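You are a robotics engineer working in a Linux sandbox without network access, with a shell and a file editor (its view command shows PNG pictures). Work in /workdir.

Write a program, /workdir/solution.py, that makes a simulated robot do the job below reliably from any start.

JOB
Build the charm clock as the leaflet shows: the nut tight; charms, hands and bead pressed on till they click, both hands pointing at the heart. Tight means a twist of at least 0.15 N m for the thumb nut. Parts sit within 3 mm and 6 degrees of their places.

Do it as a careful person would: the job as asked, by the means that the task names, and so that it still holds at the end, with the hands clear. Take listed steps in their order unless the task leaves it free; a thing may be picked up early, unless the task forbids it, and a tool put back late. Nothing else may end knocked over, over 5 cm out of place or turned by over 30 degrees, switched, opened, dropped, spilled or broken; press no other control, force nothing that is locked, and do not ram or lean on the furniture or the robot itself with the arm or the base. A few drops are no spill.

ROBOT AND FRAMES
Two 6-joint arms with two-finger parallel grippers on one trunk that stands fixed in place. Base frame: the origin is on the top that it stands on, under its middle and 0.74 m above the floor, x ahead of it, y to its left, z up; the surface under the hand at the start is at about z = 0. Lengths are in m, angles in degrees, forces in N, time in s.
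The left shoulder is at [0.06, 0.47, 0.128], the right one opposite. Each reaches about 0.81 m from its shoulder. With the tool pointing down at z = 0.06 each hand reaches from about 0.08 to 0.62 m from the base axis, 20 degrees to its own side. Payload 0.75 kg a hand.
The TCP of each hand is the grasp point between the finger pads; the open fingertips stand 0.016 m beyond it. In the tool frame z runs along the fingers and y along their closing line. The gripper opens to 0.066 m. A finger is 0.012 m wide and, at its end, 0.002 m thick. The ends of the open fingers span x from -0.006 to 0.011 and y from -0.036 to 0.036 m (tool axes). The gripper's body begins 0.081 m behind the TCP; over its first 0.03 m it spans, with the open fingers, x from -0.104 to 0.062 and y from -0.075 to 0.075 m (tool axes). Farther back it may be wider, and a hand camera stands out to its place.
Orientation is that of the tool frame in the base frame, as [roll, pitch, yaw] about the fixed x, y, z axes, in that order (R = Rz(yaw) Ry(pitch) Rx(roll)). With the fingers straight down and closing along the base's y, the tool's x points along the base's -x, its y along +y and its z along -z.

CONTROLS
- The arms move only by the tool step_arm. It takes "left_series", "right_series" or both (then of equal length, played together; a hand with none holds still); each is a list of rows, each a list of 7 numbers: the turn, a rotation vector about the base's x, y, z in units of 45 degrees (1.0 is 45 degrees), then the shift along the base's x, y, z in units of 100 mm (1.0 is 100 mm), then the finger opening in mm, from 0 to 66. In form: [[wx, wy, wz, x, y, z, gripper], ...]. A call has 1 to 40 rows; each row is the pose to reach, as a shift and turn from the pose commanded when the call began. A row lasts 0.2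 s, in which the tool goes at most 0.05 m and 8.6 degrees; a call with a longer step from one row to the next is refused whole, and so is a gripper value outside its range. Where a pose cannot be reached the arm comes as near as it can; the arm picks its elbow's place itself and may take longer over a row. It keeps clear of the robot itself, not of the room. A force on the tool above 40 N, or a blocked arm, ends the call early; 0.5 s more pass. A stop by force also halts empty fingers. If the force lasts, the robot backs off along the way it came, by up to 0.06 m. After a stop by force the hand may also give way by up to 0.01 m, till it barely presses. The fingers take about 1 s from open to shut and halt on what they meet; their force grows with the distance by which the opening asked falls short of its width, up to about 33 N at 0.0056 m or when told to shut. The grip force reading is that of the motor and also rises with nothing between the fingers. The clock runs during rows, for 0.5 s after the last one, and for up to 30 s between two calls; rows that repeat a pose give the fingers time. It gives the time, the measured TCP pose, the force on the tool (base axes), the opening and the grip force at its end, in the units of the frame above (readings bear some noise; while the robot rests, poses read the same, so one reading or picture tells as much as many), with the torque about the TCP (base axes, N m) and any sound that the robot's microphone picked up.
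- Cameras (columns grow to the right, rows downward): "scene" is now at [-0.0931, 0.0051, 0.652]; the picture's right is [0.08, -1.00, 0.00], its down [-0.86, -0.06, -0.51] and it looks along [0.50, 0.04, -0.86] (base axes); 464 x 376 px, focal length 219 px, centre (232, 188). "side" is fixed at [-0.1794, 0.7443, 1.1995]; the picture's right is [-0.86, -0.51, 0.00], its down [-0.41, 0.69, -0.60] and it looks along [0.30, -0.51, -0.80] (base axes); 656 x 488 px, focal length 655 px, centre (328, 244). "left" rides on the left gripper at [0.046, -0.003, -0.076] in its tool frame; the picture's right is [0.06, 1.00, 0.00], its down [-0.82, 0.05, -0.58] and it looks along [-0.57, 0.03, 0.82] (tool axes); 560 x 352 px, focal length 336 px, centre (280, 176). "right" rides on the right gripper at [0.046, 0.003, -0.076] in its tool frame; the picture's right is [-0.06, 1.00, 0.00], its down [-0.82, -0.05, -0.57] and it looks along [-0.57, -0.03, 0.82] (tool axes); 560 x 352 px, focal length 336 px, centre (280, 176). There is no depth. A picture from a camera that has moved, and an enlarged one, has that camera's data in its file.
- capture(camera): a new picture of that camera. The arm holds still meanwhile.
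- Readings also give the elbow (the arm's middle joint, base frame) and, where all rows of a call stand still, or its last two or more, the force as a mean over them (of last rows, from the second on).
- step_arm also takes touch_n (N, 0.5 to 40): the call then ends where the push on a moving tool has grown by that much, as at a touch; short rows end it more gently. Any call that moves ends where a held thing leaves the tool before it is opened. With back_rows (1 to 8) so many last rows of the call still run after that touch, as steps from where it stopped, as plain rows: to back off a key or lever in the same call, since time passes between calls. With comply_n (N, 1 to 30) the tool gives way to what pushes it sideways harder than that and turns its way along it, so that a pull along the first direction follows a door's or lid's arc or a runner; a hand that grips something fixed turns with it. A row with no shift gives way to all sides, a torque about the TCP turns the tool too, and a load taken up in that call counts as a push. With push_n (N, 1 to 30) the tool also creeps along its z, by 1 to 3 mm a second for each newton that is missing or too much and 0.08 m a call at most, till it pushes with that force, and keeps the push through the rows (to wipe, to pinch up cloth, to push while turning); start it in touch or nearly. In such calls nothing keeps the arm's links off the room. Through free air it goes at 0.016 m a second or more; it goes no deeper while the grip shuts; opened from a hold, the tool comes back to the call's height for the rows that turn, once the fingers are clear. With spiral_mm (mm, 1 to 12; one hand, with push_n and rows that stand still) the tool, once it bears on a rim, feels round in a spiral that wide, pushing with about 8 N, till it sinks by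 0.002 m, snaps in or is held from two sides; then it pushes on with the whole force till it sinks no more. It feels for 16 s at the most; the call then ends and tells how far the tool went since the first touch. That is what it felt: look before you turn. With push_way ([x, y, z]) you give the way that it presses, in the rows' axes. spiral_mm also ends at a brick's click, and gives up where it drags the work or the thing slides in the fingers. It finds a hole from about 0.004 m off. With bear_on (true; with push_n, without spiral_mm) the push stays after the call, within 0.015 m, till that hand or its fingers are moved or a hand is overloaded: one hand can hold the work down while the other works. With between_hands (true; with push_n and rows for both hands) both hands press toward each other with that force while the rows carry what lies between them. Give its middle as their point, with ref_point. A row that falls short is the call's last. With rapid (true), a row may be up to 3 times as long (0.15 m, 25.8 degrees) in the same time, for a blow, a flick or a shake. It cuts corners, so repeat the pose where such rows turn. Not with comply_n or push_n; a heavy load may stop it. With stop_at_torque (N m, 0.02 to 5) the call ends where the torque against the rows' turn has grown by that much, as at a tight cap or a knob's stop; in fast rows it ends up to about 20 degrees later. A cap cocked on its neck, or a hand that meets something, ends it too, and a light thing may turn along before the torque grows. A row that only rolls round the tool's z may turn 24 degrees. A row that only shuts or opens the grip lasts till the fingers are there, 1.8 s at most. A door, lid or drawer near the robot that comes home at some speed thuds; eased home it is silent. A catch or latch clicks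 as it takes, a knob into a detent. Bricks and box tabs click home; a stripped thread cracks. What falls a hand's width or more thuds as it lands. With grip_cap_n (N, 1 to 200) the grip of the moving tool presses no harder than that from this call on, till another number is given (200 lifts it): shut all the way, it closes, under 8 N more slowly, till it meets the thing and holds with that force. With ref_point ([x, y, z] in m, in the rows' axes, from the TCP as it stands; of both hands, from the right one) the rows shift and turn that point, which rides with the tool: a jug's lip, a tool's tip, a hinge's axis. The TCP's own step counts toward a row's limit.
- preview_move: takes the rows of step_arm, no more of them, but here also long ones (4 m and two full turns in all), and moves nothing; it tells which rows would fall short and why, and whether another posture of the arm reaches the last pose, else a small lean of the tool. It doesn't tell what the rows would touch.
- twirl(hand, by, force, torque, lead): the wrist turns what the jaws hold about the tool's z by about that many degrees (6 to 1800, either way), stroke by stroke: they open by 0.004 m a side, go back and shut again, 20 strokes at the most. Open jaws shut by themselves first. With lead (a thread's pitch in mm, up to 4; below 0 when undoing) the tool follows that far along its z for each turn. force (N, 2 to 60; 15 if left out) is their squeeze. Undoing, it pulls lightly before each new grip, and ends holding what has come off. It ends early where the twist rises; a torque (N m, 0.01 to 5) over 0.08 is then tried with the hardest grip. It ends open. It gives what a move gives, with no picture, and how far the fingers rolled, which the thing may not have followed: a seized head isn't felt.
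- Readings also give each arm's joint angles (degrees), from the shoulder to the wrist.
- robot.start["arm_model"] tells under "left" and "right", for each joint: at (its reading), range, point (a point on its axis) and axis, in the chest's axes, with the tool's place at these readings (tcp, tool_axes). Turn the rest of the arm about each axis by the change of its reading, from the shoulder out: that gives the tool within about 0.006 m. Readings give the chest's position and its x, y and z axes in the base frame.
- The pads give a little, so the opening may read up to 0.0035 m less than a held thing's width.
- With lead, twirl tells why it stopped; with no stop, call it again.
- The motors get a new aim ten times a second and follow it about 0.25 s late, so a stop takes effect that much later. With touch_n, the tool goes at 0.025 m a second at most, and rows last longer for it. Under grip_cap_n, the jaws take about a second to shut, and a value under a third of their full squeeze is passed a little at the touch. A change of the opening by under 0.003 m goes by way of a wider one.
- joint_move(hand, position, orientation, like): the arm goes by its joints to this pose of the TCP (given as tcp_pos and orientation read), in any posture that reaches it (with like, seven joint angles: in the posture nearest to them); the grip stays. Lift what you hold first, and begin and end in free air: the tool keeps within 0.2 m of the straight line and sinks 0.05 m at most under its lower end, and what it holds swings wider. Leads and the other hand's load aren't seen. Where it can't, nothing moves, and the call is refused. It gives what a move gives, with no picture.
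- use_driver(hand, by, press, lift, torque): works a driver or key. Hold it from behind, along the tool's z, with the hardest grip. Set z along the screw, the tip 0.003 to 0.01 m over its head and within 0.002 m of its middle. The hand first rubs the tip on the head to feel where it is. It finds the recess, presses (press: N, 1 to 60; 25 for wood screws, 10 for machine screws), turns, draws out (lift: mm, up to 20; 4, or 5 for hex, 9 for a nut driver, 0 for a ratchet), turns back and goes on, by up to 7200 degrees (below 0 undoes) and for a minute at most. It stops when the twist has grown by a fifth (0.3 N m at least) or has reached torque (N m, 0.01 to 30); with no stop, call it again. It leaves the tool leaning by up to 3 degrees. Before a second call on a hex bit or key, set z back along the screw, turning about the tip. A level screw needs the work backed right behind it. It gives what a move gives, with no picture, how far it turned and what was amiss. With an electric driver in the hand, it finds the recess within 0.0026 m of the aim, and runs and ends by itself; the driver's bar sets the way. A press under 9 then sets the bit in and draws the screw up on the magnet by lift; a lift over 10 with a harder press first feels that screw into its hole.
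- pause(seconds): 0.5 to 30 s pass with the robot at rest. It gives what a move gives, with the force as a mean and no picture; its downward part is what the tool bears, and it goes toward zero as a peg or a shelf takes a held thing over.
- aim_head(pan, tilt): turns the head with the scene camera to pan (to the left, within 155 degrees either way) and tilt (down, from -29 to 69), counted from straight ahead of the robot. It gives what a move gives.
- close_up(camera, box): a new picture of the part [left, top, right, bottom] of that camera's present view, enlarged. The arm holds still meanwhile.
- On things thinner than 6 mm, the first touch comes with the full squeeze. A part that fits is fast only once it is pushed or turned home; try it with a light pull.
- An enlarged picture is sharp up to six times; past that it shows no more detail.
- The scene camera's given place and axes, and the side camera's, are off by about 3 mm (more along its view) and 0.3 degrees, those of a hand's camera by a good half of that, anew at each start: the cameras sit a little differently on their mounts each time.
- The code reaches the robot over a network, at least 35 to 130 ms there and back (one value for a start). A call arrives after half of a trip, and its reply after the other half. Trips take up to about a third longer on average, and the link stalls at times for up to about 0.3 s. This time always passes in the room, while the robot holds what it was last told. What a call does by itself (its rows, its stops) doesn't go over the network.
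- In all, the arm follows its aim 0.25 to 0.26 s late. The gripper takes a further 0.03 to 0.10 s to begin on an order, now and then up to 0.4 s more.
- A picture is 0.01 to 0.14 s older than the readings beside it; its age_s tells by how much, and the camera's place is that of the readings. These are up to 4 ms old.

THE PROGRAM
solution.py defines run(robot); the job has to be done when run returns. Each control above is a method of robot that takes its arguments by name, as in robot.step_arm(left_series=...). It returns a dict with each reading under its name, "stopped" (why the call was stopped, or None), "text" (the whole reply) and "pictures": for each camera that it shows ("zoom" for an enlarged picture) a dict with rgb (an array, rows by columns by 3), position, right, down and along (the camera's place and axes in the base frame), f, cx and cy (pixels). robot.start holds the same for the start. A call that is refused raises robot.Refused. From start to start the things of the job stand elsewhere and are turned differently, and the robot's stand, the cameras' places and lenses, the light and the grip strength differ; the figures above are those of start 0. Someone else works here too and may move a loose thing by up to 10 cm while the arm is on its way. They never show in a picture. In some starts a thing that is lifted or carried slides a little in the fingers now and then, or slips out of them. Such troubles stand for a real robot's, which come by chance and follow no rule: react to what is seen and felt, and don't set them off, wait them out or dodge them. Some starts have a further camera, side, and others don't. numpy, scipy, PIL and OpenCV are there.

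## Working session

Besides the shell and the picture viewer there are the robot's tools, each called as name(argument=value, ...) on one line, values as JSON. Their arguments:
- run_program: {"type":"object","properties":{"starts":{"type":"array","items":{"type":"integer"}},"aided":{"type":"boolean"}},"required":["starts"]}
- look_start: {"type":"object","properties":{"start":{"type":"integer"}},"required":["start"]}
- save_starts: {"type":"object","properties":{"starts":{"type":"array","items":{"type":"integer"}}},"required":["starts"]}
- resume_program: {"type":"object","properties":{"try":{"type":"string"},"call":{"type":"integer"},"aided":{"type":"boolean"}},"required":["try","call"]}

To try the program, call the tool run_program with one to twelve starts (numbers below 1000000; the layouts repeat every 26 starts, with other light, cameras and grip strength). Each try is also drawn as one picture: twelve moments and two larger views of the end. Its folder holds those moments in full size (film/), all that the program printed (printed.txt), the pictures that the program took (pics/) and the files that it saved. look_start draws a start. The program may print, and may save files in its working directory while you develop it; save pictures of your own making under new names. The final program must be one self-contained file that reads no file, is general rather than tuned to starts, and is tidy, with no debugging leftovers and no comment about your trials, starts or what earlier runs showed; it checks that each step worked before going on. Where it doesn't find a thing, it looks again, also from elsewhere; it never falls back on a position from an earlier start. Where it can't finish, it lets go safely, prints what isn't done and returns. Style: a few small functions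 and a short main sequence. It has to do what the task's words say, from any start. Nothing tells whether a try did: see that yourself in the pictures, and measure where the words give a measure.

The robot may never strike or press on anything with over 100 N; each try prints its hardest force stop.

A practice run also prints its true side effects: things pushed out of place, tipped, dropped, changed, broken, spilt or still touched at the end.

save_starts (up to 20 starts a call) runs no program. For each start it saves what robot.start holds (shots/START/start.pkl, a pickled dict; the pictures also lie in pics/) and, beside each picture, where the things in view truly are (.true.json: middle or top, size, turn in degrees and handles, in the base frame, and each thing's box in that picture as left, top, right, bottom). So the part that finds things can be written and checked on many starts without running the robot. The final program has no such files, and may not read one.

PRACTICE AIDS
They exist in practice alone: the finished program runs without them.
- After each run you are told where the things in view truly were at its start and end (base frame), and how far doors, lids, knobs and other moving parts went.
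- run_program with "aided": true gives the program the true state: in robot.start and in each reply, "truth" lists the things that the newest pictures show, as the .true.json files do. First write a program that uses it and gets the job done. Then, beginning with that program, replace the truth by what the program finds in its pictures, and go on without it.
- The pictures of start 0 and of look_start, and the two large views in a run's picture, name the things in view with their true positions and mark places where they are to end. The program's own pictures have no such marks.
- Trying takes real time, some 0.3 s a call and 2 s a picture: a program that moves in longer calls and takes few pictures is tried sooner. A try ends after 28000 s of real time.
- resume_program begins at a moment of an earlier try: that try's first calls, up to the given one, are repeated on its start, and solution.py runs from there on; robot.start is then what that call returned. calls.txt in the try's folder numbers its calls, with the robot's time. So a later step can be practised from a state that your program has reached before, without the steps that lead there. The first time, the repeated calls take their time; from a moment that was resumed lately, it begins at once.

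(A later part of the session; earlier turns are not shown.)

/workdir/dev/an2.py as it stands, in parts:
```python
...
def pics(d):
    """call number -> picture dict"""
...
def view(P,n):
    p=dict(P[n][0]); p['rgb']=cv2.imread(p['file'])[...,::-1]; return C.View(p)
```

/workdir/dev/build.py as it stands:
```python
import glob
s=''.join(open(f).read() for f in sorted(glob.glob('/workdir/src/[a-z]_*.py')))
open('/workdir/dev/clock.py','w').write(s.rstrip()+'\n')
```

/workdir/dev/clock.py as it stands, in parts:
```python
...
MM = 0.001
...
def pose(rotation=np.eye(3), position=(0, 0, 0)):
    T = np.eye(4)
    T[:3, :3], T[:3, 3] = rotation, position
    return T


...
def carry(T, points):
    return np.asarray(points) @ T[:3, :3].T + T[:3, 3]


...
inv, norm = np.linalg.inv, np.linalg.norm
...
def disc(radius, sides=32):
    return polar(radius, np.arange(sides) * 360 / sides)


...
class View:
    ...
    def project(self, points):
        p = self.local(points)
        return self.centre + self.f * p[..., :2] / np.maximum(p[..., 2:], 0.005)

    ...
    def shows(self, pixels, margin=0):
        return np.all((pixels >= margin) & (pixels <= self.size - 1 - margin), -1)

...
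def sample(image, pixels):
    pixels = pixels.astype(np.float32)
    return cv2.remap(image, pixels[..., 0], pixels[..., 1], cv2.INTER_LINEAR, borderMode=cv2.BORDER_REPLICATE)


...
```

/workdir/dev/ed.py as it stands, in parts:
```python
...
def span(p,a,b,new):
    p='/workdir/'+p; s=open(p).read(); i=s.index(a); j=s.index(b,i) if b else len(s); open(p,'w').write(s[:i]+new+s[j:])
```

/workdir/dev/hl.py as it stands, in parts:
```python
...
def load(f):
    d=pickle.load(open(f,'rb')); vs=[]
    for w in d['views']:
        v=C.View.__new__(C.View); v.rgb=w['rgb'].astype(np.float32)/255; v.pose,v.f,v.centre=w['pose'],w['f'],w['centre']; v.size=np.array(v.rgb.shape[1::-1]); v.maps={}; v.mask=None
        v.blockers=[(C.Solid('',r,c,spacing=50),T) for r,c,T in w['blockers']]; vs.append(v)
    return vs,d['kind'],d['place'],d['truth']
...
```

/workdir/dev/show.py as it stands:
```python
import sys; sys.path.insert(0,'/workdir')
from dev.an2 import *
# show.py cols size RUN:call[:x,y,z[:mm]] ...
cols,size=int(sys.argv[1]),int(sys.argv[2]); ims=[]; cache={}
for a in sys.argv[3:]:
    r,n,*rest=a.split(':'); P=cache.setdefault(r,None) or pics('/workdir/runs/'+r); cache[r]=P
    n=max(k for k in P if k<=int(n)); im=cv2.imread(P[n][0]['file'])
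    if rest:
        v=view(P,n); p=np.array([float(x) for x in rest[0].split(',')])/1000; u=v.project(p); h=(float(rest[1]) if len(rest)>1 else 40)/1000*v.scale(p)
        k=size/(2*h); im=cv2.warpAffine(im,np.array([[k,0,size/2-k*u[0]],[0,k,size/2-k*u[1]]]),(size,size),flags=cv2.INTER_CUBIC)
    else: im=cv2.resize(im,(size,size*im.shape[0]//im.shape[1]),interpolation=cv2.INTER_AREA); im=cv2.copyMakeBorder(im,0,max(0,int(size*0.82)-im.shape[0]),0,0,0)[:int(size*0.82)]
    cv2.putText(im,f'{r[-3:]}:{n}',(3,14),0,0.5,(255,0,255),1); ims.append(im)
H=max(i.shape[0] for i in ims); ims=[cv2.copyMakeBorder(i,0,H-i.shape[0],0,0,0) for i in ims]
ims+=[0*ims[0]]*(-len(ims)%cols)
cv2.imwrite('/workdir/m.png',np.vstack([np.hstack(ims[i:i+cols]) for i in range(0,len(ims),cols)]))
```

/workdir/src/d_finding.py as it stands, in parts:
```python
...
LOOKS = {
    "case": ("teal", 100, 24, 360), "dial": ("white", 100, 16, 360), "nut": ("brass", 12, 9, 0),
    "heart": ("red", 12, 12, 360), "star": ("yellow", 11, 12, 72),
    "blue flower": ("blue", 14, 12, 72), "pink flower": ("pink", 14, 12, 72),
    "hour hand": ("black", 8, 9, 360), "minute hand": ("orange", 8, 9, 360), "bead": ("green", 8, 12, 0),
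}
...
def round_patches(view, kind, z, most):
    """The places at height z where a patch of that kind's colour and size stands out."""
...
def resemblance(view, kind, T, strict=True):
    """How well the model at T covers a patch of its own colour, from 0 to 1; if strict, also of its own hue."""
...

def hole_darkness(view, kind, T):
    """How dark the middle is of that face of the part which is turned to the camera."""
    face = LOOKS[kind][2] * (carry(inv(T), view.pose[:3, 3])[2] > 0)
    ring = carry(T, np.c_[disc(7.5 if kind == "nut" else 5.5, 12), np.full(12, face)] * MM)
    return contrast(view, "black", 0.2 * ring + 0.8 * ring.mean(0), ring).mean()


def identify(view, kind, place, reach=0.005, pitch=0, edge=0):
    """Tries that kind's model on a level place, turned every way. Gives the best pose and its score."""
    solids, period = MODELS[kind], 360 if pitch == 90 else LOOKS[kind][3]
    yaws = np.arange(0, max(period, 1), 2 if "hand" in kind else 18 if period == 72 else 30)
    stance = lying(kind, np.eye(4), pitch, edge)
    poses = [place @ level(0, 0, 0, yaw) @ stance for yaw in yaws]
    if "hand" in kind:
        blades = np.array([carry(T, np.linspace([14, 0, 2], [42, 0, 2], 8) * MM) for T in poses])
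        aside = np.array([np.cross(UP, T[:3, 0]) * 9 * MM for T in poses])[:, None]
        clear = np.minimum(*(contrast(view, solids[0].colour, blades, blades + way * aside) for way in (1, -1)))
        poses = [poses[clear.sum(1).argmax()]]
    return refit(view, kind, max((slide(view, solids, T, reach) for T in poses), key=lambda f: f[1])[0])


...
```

View /workdir/m.png

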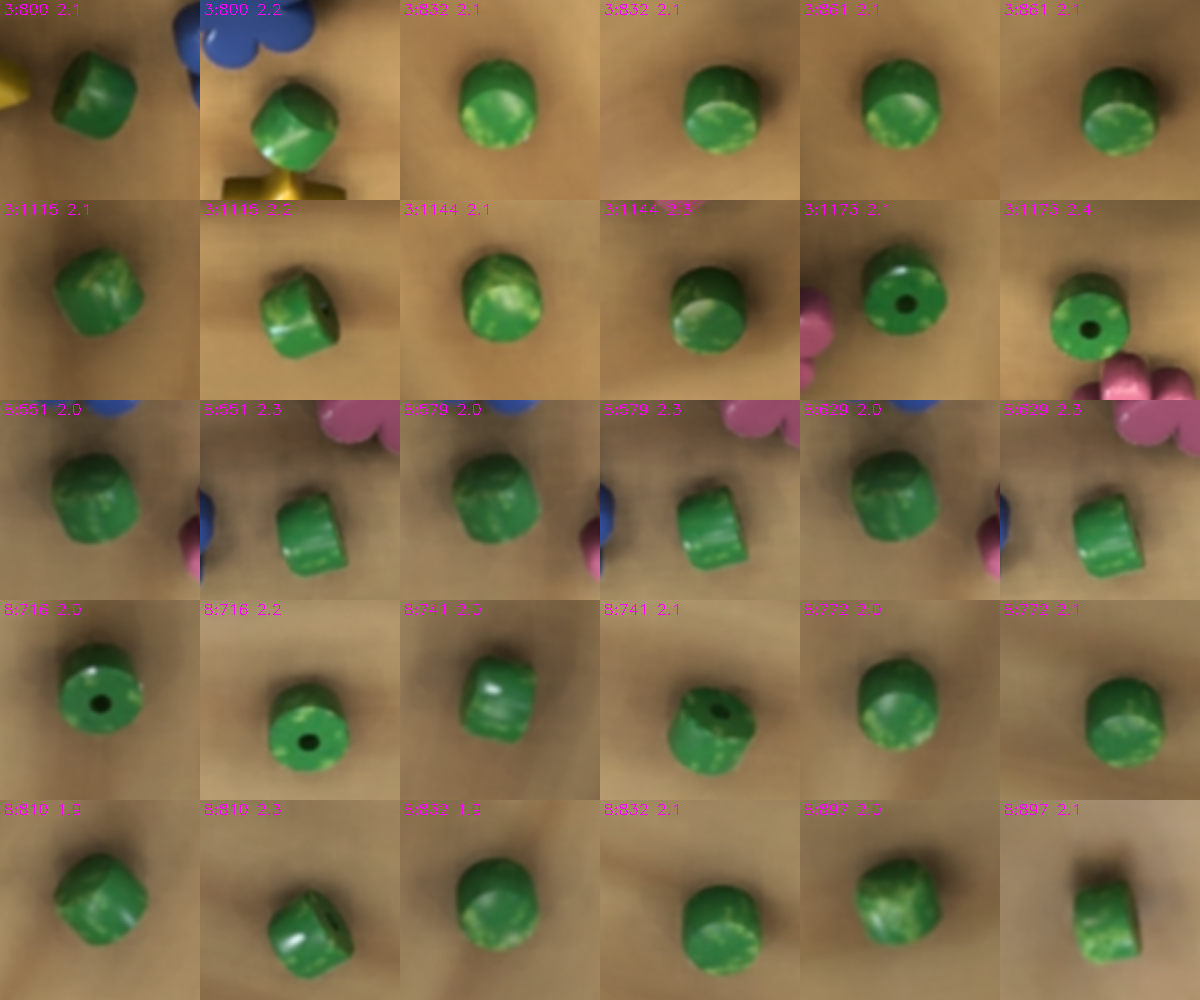

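```bash
cd /workdir && cat > /tmp/e1.py <<'E'
import sys; sys.path.insert(0,'/workdir')
from dev.ed import *
span('src/d_finding.py','def hole_darkness','def identify','''def hole_darkness(view, kind, T):
    """How much darker than the rest the middle is of that face of the part which is turned to the camera."""
    face = LOOKS[kind][2] * (carry(inv(T), view.pose[:3, 3])[2] > 0)
    ring = carry(T, np.c_[disc(7.5 if kind == "nut" else 5.5, 12), np.full(12, face)] * MM)
    hole, rest = sample(view.rgb, view.project([0.2 * ring + 0.8 * ring.mean(0), ring])).max(-1)
    return 1 - hole.mean() / np.percentile(rest, 35)


''')
E
python3 /tmp/e1.py && python3 dev/build.py && python3 dev/hl.py 041_start3:{800,832,1115,1173} 041_start8:{551,741,810,897} 2>&1 | cut -c1-130
cat > /tmp/nt.py <<'E'
import sys; sys.path.insert(0,'/workdir')
from dev.an2 import *
for d in sorted(glob.glob('/workdir/runs/036_*'))+sorted(glob.glob('/workdir/runs/028_*')):
    P=pics(d); out=[]
    L=[l for l in open(d+'/out.txt') if 'survey' in l and '!!' not in l]
    if not L: continue
    n=int(L[0][1:].split('|')[0]); nut=eval(L[0].split('survey')[1]).get('nut')
    for k in P:
        if n-16<k<=n and P[k][2].get('camera')=='scene' and 'box' in P[k][2] and 'file' in P[k][0]:
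            v=view(P,k)
            for pl in C.round_patches(v,'nut',0,7):
                if C.resemblance(v,'nut',pl):
                    T,s=C.identify(v,'nut',pl)
                    if s>0.4: out.append(f"{'N' if nut and np.linalg.norm(T[:2,3]*1000-nut[0])<12 else 'x'}{s:.2f}/{C.hole_darkness(v,'nut',T):.2f}")
    print(d[-8:],*out)
E
python3 /tmp/nt.py
```

```text
41_start3/hl/0800_31.pkl bead
  t1 ax-80 sh0.86 res0.85 dark-0.05 face0.82 z-13 | sh0.29 res0.27 dark0.11 face0.82 z-17
  t179 ax137 sh0.72 res0.84 dark-0.13 face-0.80 z-14 | sh0.30 res0.28 dark0.16 face-0.79 z-18
  t89 ax144 sh1.00 res0.85 dark0.11 face-0.27 z-7 | sh1.00 res0.83 dark0.07 face0.57 z-7
  t90 ax-35 sh0.97 res0.86 dark0.19 face0.36 z-9 | sh0.97 res0.82 dark-0.24 face-0.51 z-6
41_start3/hl/0832_33.pkl bead
  t1 ax-117 sh0.93 res0.88 dark0.07 face0.86 z-5 | sh0.92 res0.87 dark0.04 face0.79 z-5
  t180 ax117 sh0.93 res0.87 dark-0.01 face-0.84 z-7 | sh0.91 res0.87 dark0.04 face-0.76 z-7
  t88 ax-129 sh0.96 res0.88 dark-0.14 face0.56 z-10 | sh0.70 res0.88 dark-0.08 face0.12 z-5
  t90 ax45 sh0.95 res0.88 dark-0.18 face-0.50 z-9 | sh0.72 res0.87 dark-0.12 face-0.11 z-2
41_start3/hl/1115_49.pkl bead
  t1 ax88 sh0.70 res0.87 dark-0.07 face0.84 z-11 | sh0.84 res0.75 dark-0.05 face0.79 z-10
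  t178 ax-80 sh0.79 res0.88 dark-0.05 face-0.83 z-12 | sh0.88 res0.73 dark-0.18 face-0.77 z-10
  t91 ax-60 sh0.99 res0.91 dark-0.18 face0.49 z-10 | sh0.97 res0.78 dark0.03 face-0.28 z-9
  t91 ax119 sh0.98 res0.90 dark-0.21 face-0.48 z-10 | sh0.95 res0.79 dark0.21 face0.31 z-10
41_start3/hl/1173_53.pkl bead
  t1 ax-157 sh1.00 res0.79 dark0.41 face0.83 z-3 | sh1.00 res0.78 dark0.50 face0.87 z-2
  t179 ax29 sh1.00 res0.78 dark0.63 face-0.81 z-4 | sh1.00 res0.77 dark0.74 face-0.84 z-4
  t90 ax-173 sh0.81 res0.80 dark-0.32 face-0.12 z0 | sh1.00 res0.77 dark0.00 face0.56 z-6
  t89 ax13 sh0.74 res0.79 dark-0.23 face0.16 z0 | sh0.79 res0.74 dark-0.31 face-0.49 z-2
41_start8/hl/0551_17.pkl bead
  t2 ax180 sh1.00 res0.88 dark-0.16 face0.78 z-2 | sh0.66 res0.74 dark-0.09 face0.86 z-7
  t178 ax-2 sh1.00 res0.88 dark-0.15 face-0.75 z-4 | sh0.62 res0.73 dark-0.22 face-0.84 z-9
  t88 ax-161 sh0.94 res0.89 dark-0.39 face0.27 z2 | sh0.68 res0.74 dark-0.44 face0.59 z-10
  t90 ax30 sh0.87 res0.87 dark-0.46 face-0.17 z5 | sh0.38 res0.61 dark0.01 face-0.49 z5
41_start8/hl/0741_31.pkl bead
  t3 ax23 sh0.94 res0.84 dark-0.24 face0.83 z-11 | sh0.63 res0.86 dark-0.05 face0.74 z-11
  t176 ax173 sh0.93 res0.86 dark-0.31 face-0.82 z-15 | sh0.22 res0.27 dark0.26 face-0.74 z-12
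  t91 ax3 sh1.00 res0.85 dark-0.07 face0.22 z-5 | sh1.00 res0.89 dark0.41 face-0.58 z-4
  t90 ax-179 sh0.89 res0.86 dark-0.05 face-0.16 z-4 | sh1.00 res0.90 dark0.19 face0.59 z-5
41_start8/hl/0810_35.pkl bead
  t0 ax160 sh0.82 res0.85 dark-0.09 face0.81 z-5 | sh0.84 res0.82 dark-0.03 face0.82 z-7
  t178 ax-37 sh0.81 res0.86 dark-0.14 face-0.78 z-6 | sh0.85 res0.80 dark-0.11 face-0.80 z-6
  t88 ax61 sh0.92 res0.85 dark-0.33 face-0.33 z1 | sh0.91 res0.84 dark-0.36 face-0.48 z-7
  t90 ax-124 sh1.00 res0.88 dark-0.21 face0.40 z-2 | sh0.93 res0.83 dark-0.26 face0.57 z-8
41_start8/hl/0897_41.pkl bead
  t2 ax56 sh0.93 res0.88 dark-0.19 face0.82 z-6 | sh0.84 res0.83 dark-0.13 face0.80 z-20
  t178 ax-114 sh0.98 res0.90 dark-0.32 face-0.79 z-9 | sh0.70 res0.74 dark-0.36 face-0.79 z-13
  t90 ax88 sh1.00 res0.91 dark-0.23 face0.31 z-2 | sh0.87 res0.83 dark-0.16 face0.64 z-23
  t90 ax-91 sh0.87 res0.88 dark-0.30 face-0.24 z1 | sh0.85 res0.82 dark-0.16 face-0.61 z-23Traceback (most recent call last):
  File "/tmp/nt.py", line 2, in <module>
    from dev.an2 import *
  File "/workdir/dev/an2.py", line 3, in <module>
    import numpy as np, cv2, clock as C
  File "/workdir/dev/clock.py", line 14, in <module>
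    from scipy.spatial.transform import Rotation
    from ._kdtree import *
    from ._ckdtree import cKDTree, cKDTreeNode  # type: ignore[import-not-found]
    ^^^^^^^^^^^^^^^^^^^^^^^^^^^^^^^^^^^^^^^^^^
  File "scipy/spatial/_ckdtree.pyx", line 11, in init scipy.spatial._ckdtree
    from ._base import *
    from ._sputils import (asmatrix, check_reshape_kwargs, check_shape,
                           get_sum_dtype, isdense, isscalarlike, _todata,
                           matrix, validateaxis, getdtype, is_pydata_spmatrix)
    from scipy._lib._util import np_long, np_ulong
    from scipy._lib._array_api import (Array, array_namespace, is_lazy_array,
                                       is_numpy, is_marray, xp_result_device,
                                       xp_size, xp_result_type)
    from scipy._lib.array_api_compat import (
    ...<11 lines>...
    )
    from numpy import *  # noqa: F403  # pyright: ignore[reportWildcardImportFromLibrary]
    ^^^^^^^^^^^^^^^^^^^
  File "<frozen importlib._bootstrap>", line 1418, in _handle_fromlist
  File "<frozen importlib._bootstrap>", line 1420, in _handle_fromlist
    import numpy.testing as testing
    from ._private import extbuild
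    import pathlib
    from ._local import *
    import ntpath
  File "<frozen importlib._bootstrap>", line 1360, in _find_and_load
  File "<frozen importlib._bootstrap>", line 1331, in _find_and_load_unlocked
  File "<frozen importlib._bootstrap>", line 935, in _load_unlocked
  File "<frozen importlib._bootstrap>", line 1176, in exec_module
  File "<frozen ntpath>", line 172, in <module>
  File "/tmp/nt.py", line 4, in <module>
    P=pics(d); out=[]
      ^^^^
NameError: name 'pics' is not defined
```

```bash
cd /workdir && mv /tmp/nt.py /tmp/nuttest.py && rm -rf /tmp/__pycache__ && python3 /tmp/nuttest.py
```

```text
start157 N0.88/0.55 x0.49/-0.08 x0.57/-0.06 N0.85/0.56 x0.49/-0.04 x0.56/-0.09 x0.63/-0.05 N0.84/0.55 x0.64/-0.05 x0.51/-0.02 x0.49/-0.05 x0.41/-0.10 x0.51/-0.03
start158 x0.40/-0.21 x0.45/-0.04 N0.88/0.60 x0.56/-0.07 x0.48/-0.06 N0.87/0.67 x0.44/-0.06 x0.48/-0.08 x0.44/-0.02
start160 N0.88/0.55 N0.82/0.58 N0.85/0.56 x0.51/-0.07 x0.56/-0.11 N0.83/0.51 N0.82/0.52 x0.54/-0.03 x0.53/-0.02 N0.86/0.56 N0.87/-0.01
start163 N0.84/0.58 x0.55/-0.07 x0.58/-0.06 x0.52/-0.06 x0.44/-0.04
start164 x0.62/-0.12 x0.59/-0.08 N0.82/0.64 x0.54/-0.03 x0.54/-0.08 x0.54/-0.04 N0.88/0.68
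start165 N0.89/0.55 N0.91/0.56 N0.87/0.53 x0.52/-0.02 x0.62/-0.06 x0.47/-0.02 x0.57/-0.04 x0.48/-0.02
start169 x0.47/-0.02 x0.55/-0.11 x0.57/-0.04 x0.56/-0.12 N0.85/0.66 x0.55/-0.04 x0.61/-0.09 x0.51/-0.03 x0.49/-0.03 x0.61/-0.08
start172 x0.58/-0.10 x0.55/-0.07 N0.80/0.64 x0.45/-0.03 x0.52/-0.13 x0.48/-0.06 N0.87/0.67
start174 x0.45/-0.08 N0.85/0.47 x0.52/0.00 x0.54/-0.02 x0.60/-0.05 x0.60/-0.00 x0.53/-0.05 x0.54/-0.05 N0.89/0.50
start175 x0.46/-0.11 N0.88/0.54 x0.47/-0.04 N0.87/0.54 x0.44/-0.02 x0.55/-0.12 N0.86/0.57 x0.57/-0.06 N0.85/0.53 N0.84/0.51 x0.45/-0.08 N0.88/0.54
start178 N0.84/0.61 x0.41/-0.41 N0.84/0.60 x0.63/-0.11 x0.65/-0.02 x0.56/-0.01 x0.48/-0.09
start180 N0.89/0.66 x0.61/-0.12 N0.83/0.63 x0.55/-0.03 x0.50/-0.08 x0.56/-0.04
start130 x0.63/-0.08 x0.52/-0.20 x0.60/-0.16 N0.85/0.70 N0.80/0.74 x0.42/-0.09 N0.83/0.75 N0.87/0.75
start131 N0.88/0.70 x0.43/-0.26 x0.51/-0.02 N0.85/0.66 x0.45/-0.03 x0.55/-0.22 x0.51/-0.14 N0.84/0.67 x0.62/-0.05 x0.52/-0.05 x0.47/-0.23 x0.44/-0.10 x0.52/-0.05 x0.47/-0.01
start133 x0.46/-0.05 x0.43/-0.04 x0.51/-0.10 x0.60/-0.07 N0.83/0.65 N0.84/0.65 x0.49/-0.12 x0.52/-0.09 x0.53/-0.07 N0.86/0.65
start135 x0.64/-0.07 x0.57/-0.16 x0.56/-0.07 N0.78/0.71 x0.42/-0.06 x0.59/-0.08 N0.85/0.72
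start136 N0.89/0.61 N0.87/0.60 N0.84/0.59 x0.55/-0.14 x0.53/-0.05 x0.51/-0.09 x0.44/-0.02
start140 N0.84/0.44 x0.62/-0.09 x0.57/-0.09 x0.66/-0.05 x0.50/-0.03
```

```bash
cd /workdir && python3 - <<'E'
import json,glob,numpy as np
for s in range(26):
    fs=glob.glob(f'shots/{s}/pics/*.true.json')+glob.glob(f'shots/{s}/*.true.json')
    T={}
    for f in fs:
        d=json.load(open(f)); d=d if isinstance(d,list) else d.get('things',d)
        for t in d:
            if not any(k in t['name'] for k in('charm','nut','hand','bead')): T[t['name']]=t
    if s==0: print(json.dumps(T.get('clock rest')))
    print(s,{k:[round(x*1000) for x in (t.get('centre') or t.get('top'))]+[t.get('yaw'),t.get('tilt')] for k,t in T.items() if 'rest' in k or 'dial' in k}, [k for k in T if not('rest' in k or 'dial' in k or 'case' in k or 'leaflet' in k)])
E
```

```text
null
0 {'clock dial': [426, 399, 8, 109.0, 0]} []
1 {'clock dial': [271, 450, 16, 83.0, 5]} []
2 {'clock dial': [265, 302, 16, 104.0, 5]} []
3 {'clock dial': [343, 289, 20, 6.0, 7]} []
4 {'clock dial': [490, 285, 24, 132.0, 0]} []
5 {'clock dial': [291, 347, 17, 84.0, 5]} []
6 {'clock dial': [435, 365, 20, 63.0, 7]} []
7 {'clock dial': [376, 402, 16, -70.0, 5]} []
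8 {'clock dial': [218, 298, 13, 74.0, 3]} []
9 {'clock dial': [378, 291, 14, 19.0, 4]} []
10 {'clock dial': [499, 275, 21, 55.0, 7]} []
11 {'clock dial': [244, 305, 14, -24.0, 3]} []
12 {'clock dial': [184, 283, 21, -3.0, 3]} []
13 {'clock dial': [225, 335, 16, 1.0, 5]} []
14 {'clock dial': [127, 287, 14, -176.0, 3]} []
15 {'clock dial': [204, 269, 13, 28.0, 3]} []
16 {'clock dial': [222, 274, 14, 82.0, 3]} []
17 {'clock dial': [391, 290, 24, -115.0, 0]} []
18 {'clock dial': [297, 591, 16, -169.0, 5]} []
19 {'clock dial': [349, 412, 16, -168.0, 5]} []
20 {'clock dial': [314, 274, 22, 122.0, 4]} []
21 {'clock dial': [483, 370, 18, 35.0, 5]} []
22 {'clock dial': [290, 363, 10, -134.0, 1]} []
23 {'clock dial': [182, 261, 14, 59.0, 4]} []
24 {'clock dial': [325, 422, 18, -59.0, 6]} []
25 {'clock dial': [211, 275, 13, -172.0, 3]} []
```

```bash
cd /workdir && ls shots/3 shots/3/pics | head -20; grep -l -i "rest" -r runs/041_start3 --include=*.txt --include=*.json | head; python3 - <<'E'
import json,glob,pickle
log=pickle.load(open('/workdir/runs/041_start3/log.pkl','rb'))
names=set()
for n,name,kw,e,last in log:
    for t in e.get('truth') or []: names.add(t['name'])
print(names)
E
python3 dev/show.py 4 400 041_start3:{8,10,12,14,108,345,429,601}
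```

```text
shots/3:
pics
start.pkl

shots/3/pics:
000_left.json
000_left.png
000_left.true.json
000_right.json
000_right.png
000_right.true.json
000_scene.json
000_scene.png
000_scene.true.json
000_side.json
000_side.png
000_side.true.json
{'star charm', 'clock dial', 'flower charm', 'heart charm', 'hour hand', 'thumb nut', 'clock case'}
```

View /workdir/m.png

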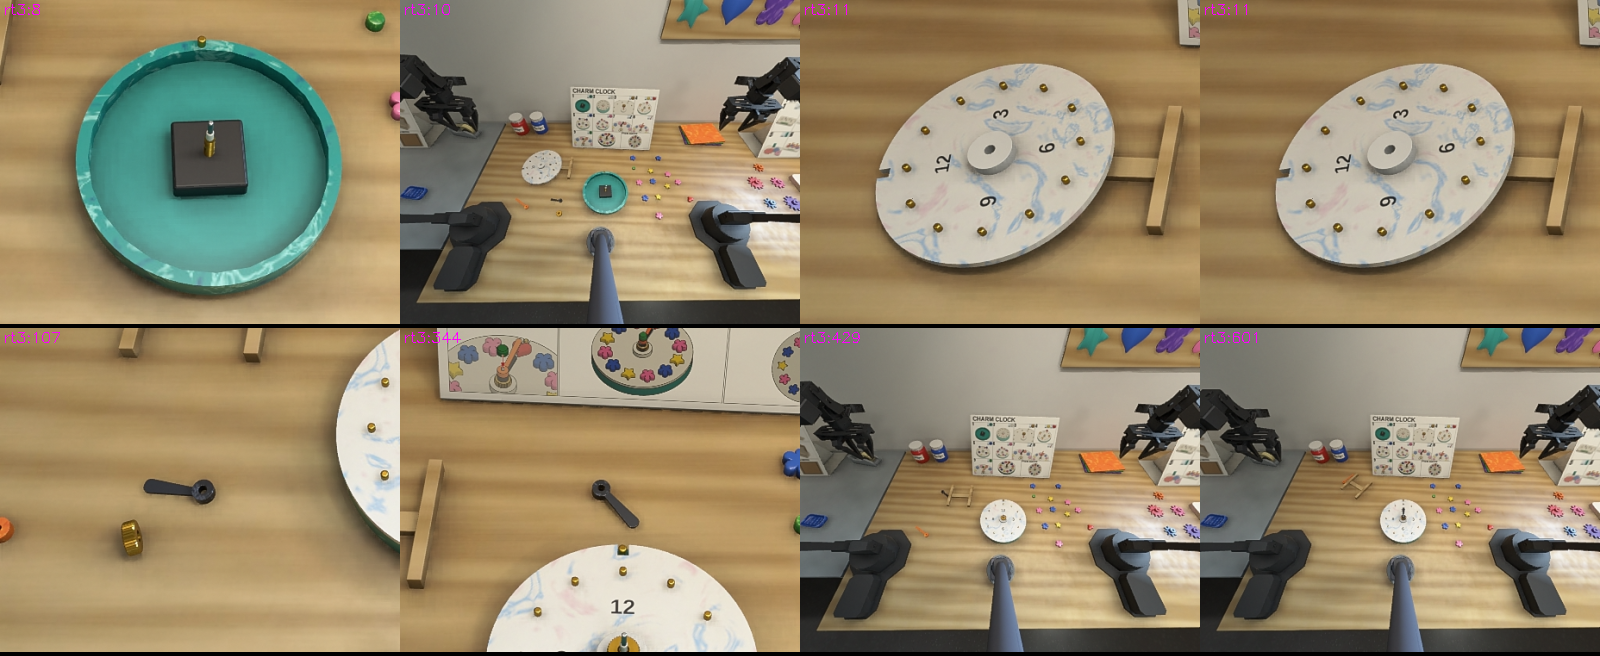

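```bash
cd /workdir && cat > /tmp/cl.py <<'E'
import sys; sys.path.insert(0,'/workdir')
from dev.an2 import *
ims=[]
def busy(views):
    grid=np.stack(np.meshgrid(np.arange(0,0.7,0.002),np.arange(-0.7,0.7,0.002),0),-1)[:,:,0]
    least=np.full(grid.shape[:2],np.inf); col=np.zeros((*grid.shape[:2],3),np.float32)
    for v in views:
        im=np.log(v.rgb+0.05); k=np.ones((3,3))
        g=(cv2.dilate(im,k)-cv2.erode(im,k)).max(-1)
        px=v.project(grid); ok=v.shows(px)
        least=np.where(ok,np.minimum(least,C.sample(cv2.dilate(g,np.ones((5,5))),px)),least); col[ok]=C.sample(v.rgb,px)[ok]
    return least,col
for d in sys.argv[1:]:
    d='/workdir/runs/'+d; P=pics(d)
    L=[l for l in open(d+'/out.txt') if 'survey' in l and '!!' not in l]
    n=int(L[0][1:].split('|')[0])
    k0=max(k for k in P if k<n and 'box' not in P[k][2] and P[k][2].get('camera')=='scene')
    vs=[view(P,k) for k in range(k0+1,k0+7)]
    b,col=busy(vs)
    a=(col[...,::-1]*255).astype(np.uint8); a[b>0.15]=a[b>0.15]//2+np.array([0,127,0],np.uint8); a[b>0.25]=(255,0,0); a[b>0.35]=(0,0,255); a[np.isinf(b)]=0
    ims.append(cv2.resize(a.transpose(1,0,2)[::-1,::-1],None,fx=0.75,fy=0.75,interpolation=cv2.INTER_AREA))
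ims+=[0*ims[0]]*(-len(ims)%3)
cv2.imwrite('/workdir/m.png',np.vstack([np.hstack(ims[i:i+3]) for i in range(0,len(ims),3)]))
E
python3 /tmp/cl.py 041_start3 041_start0 041_start8 036_start{157,158,160,163,164,165,169,172,174}
```

```text
(no output)
```

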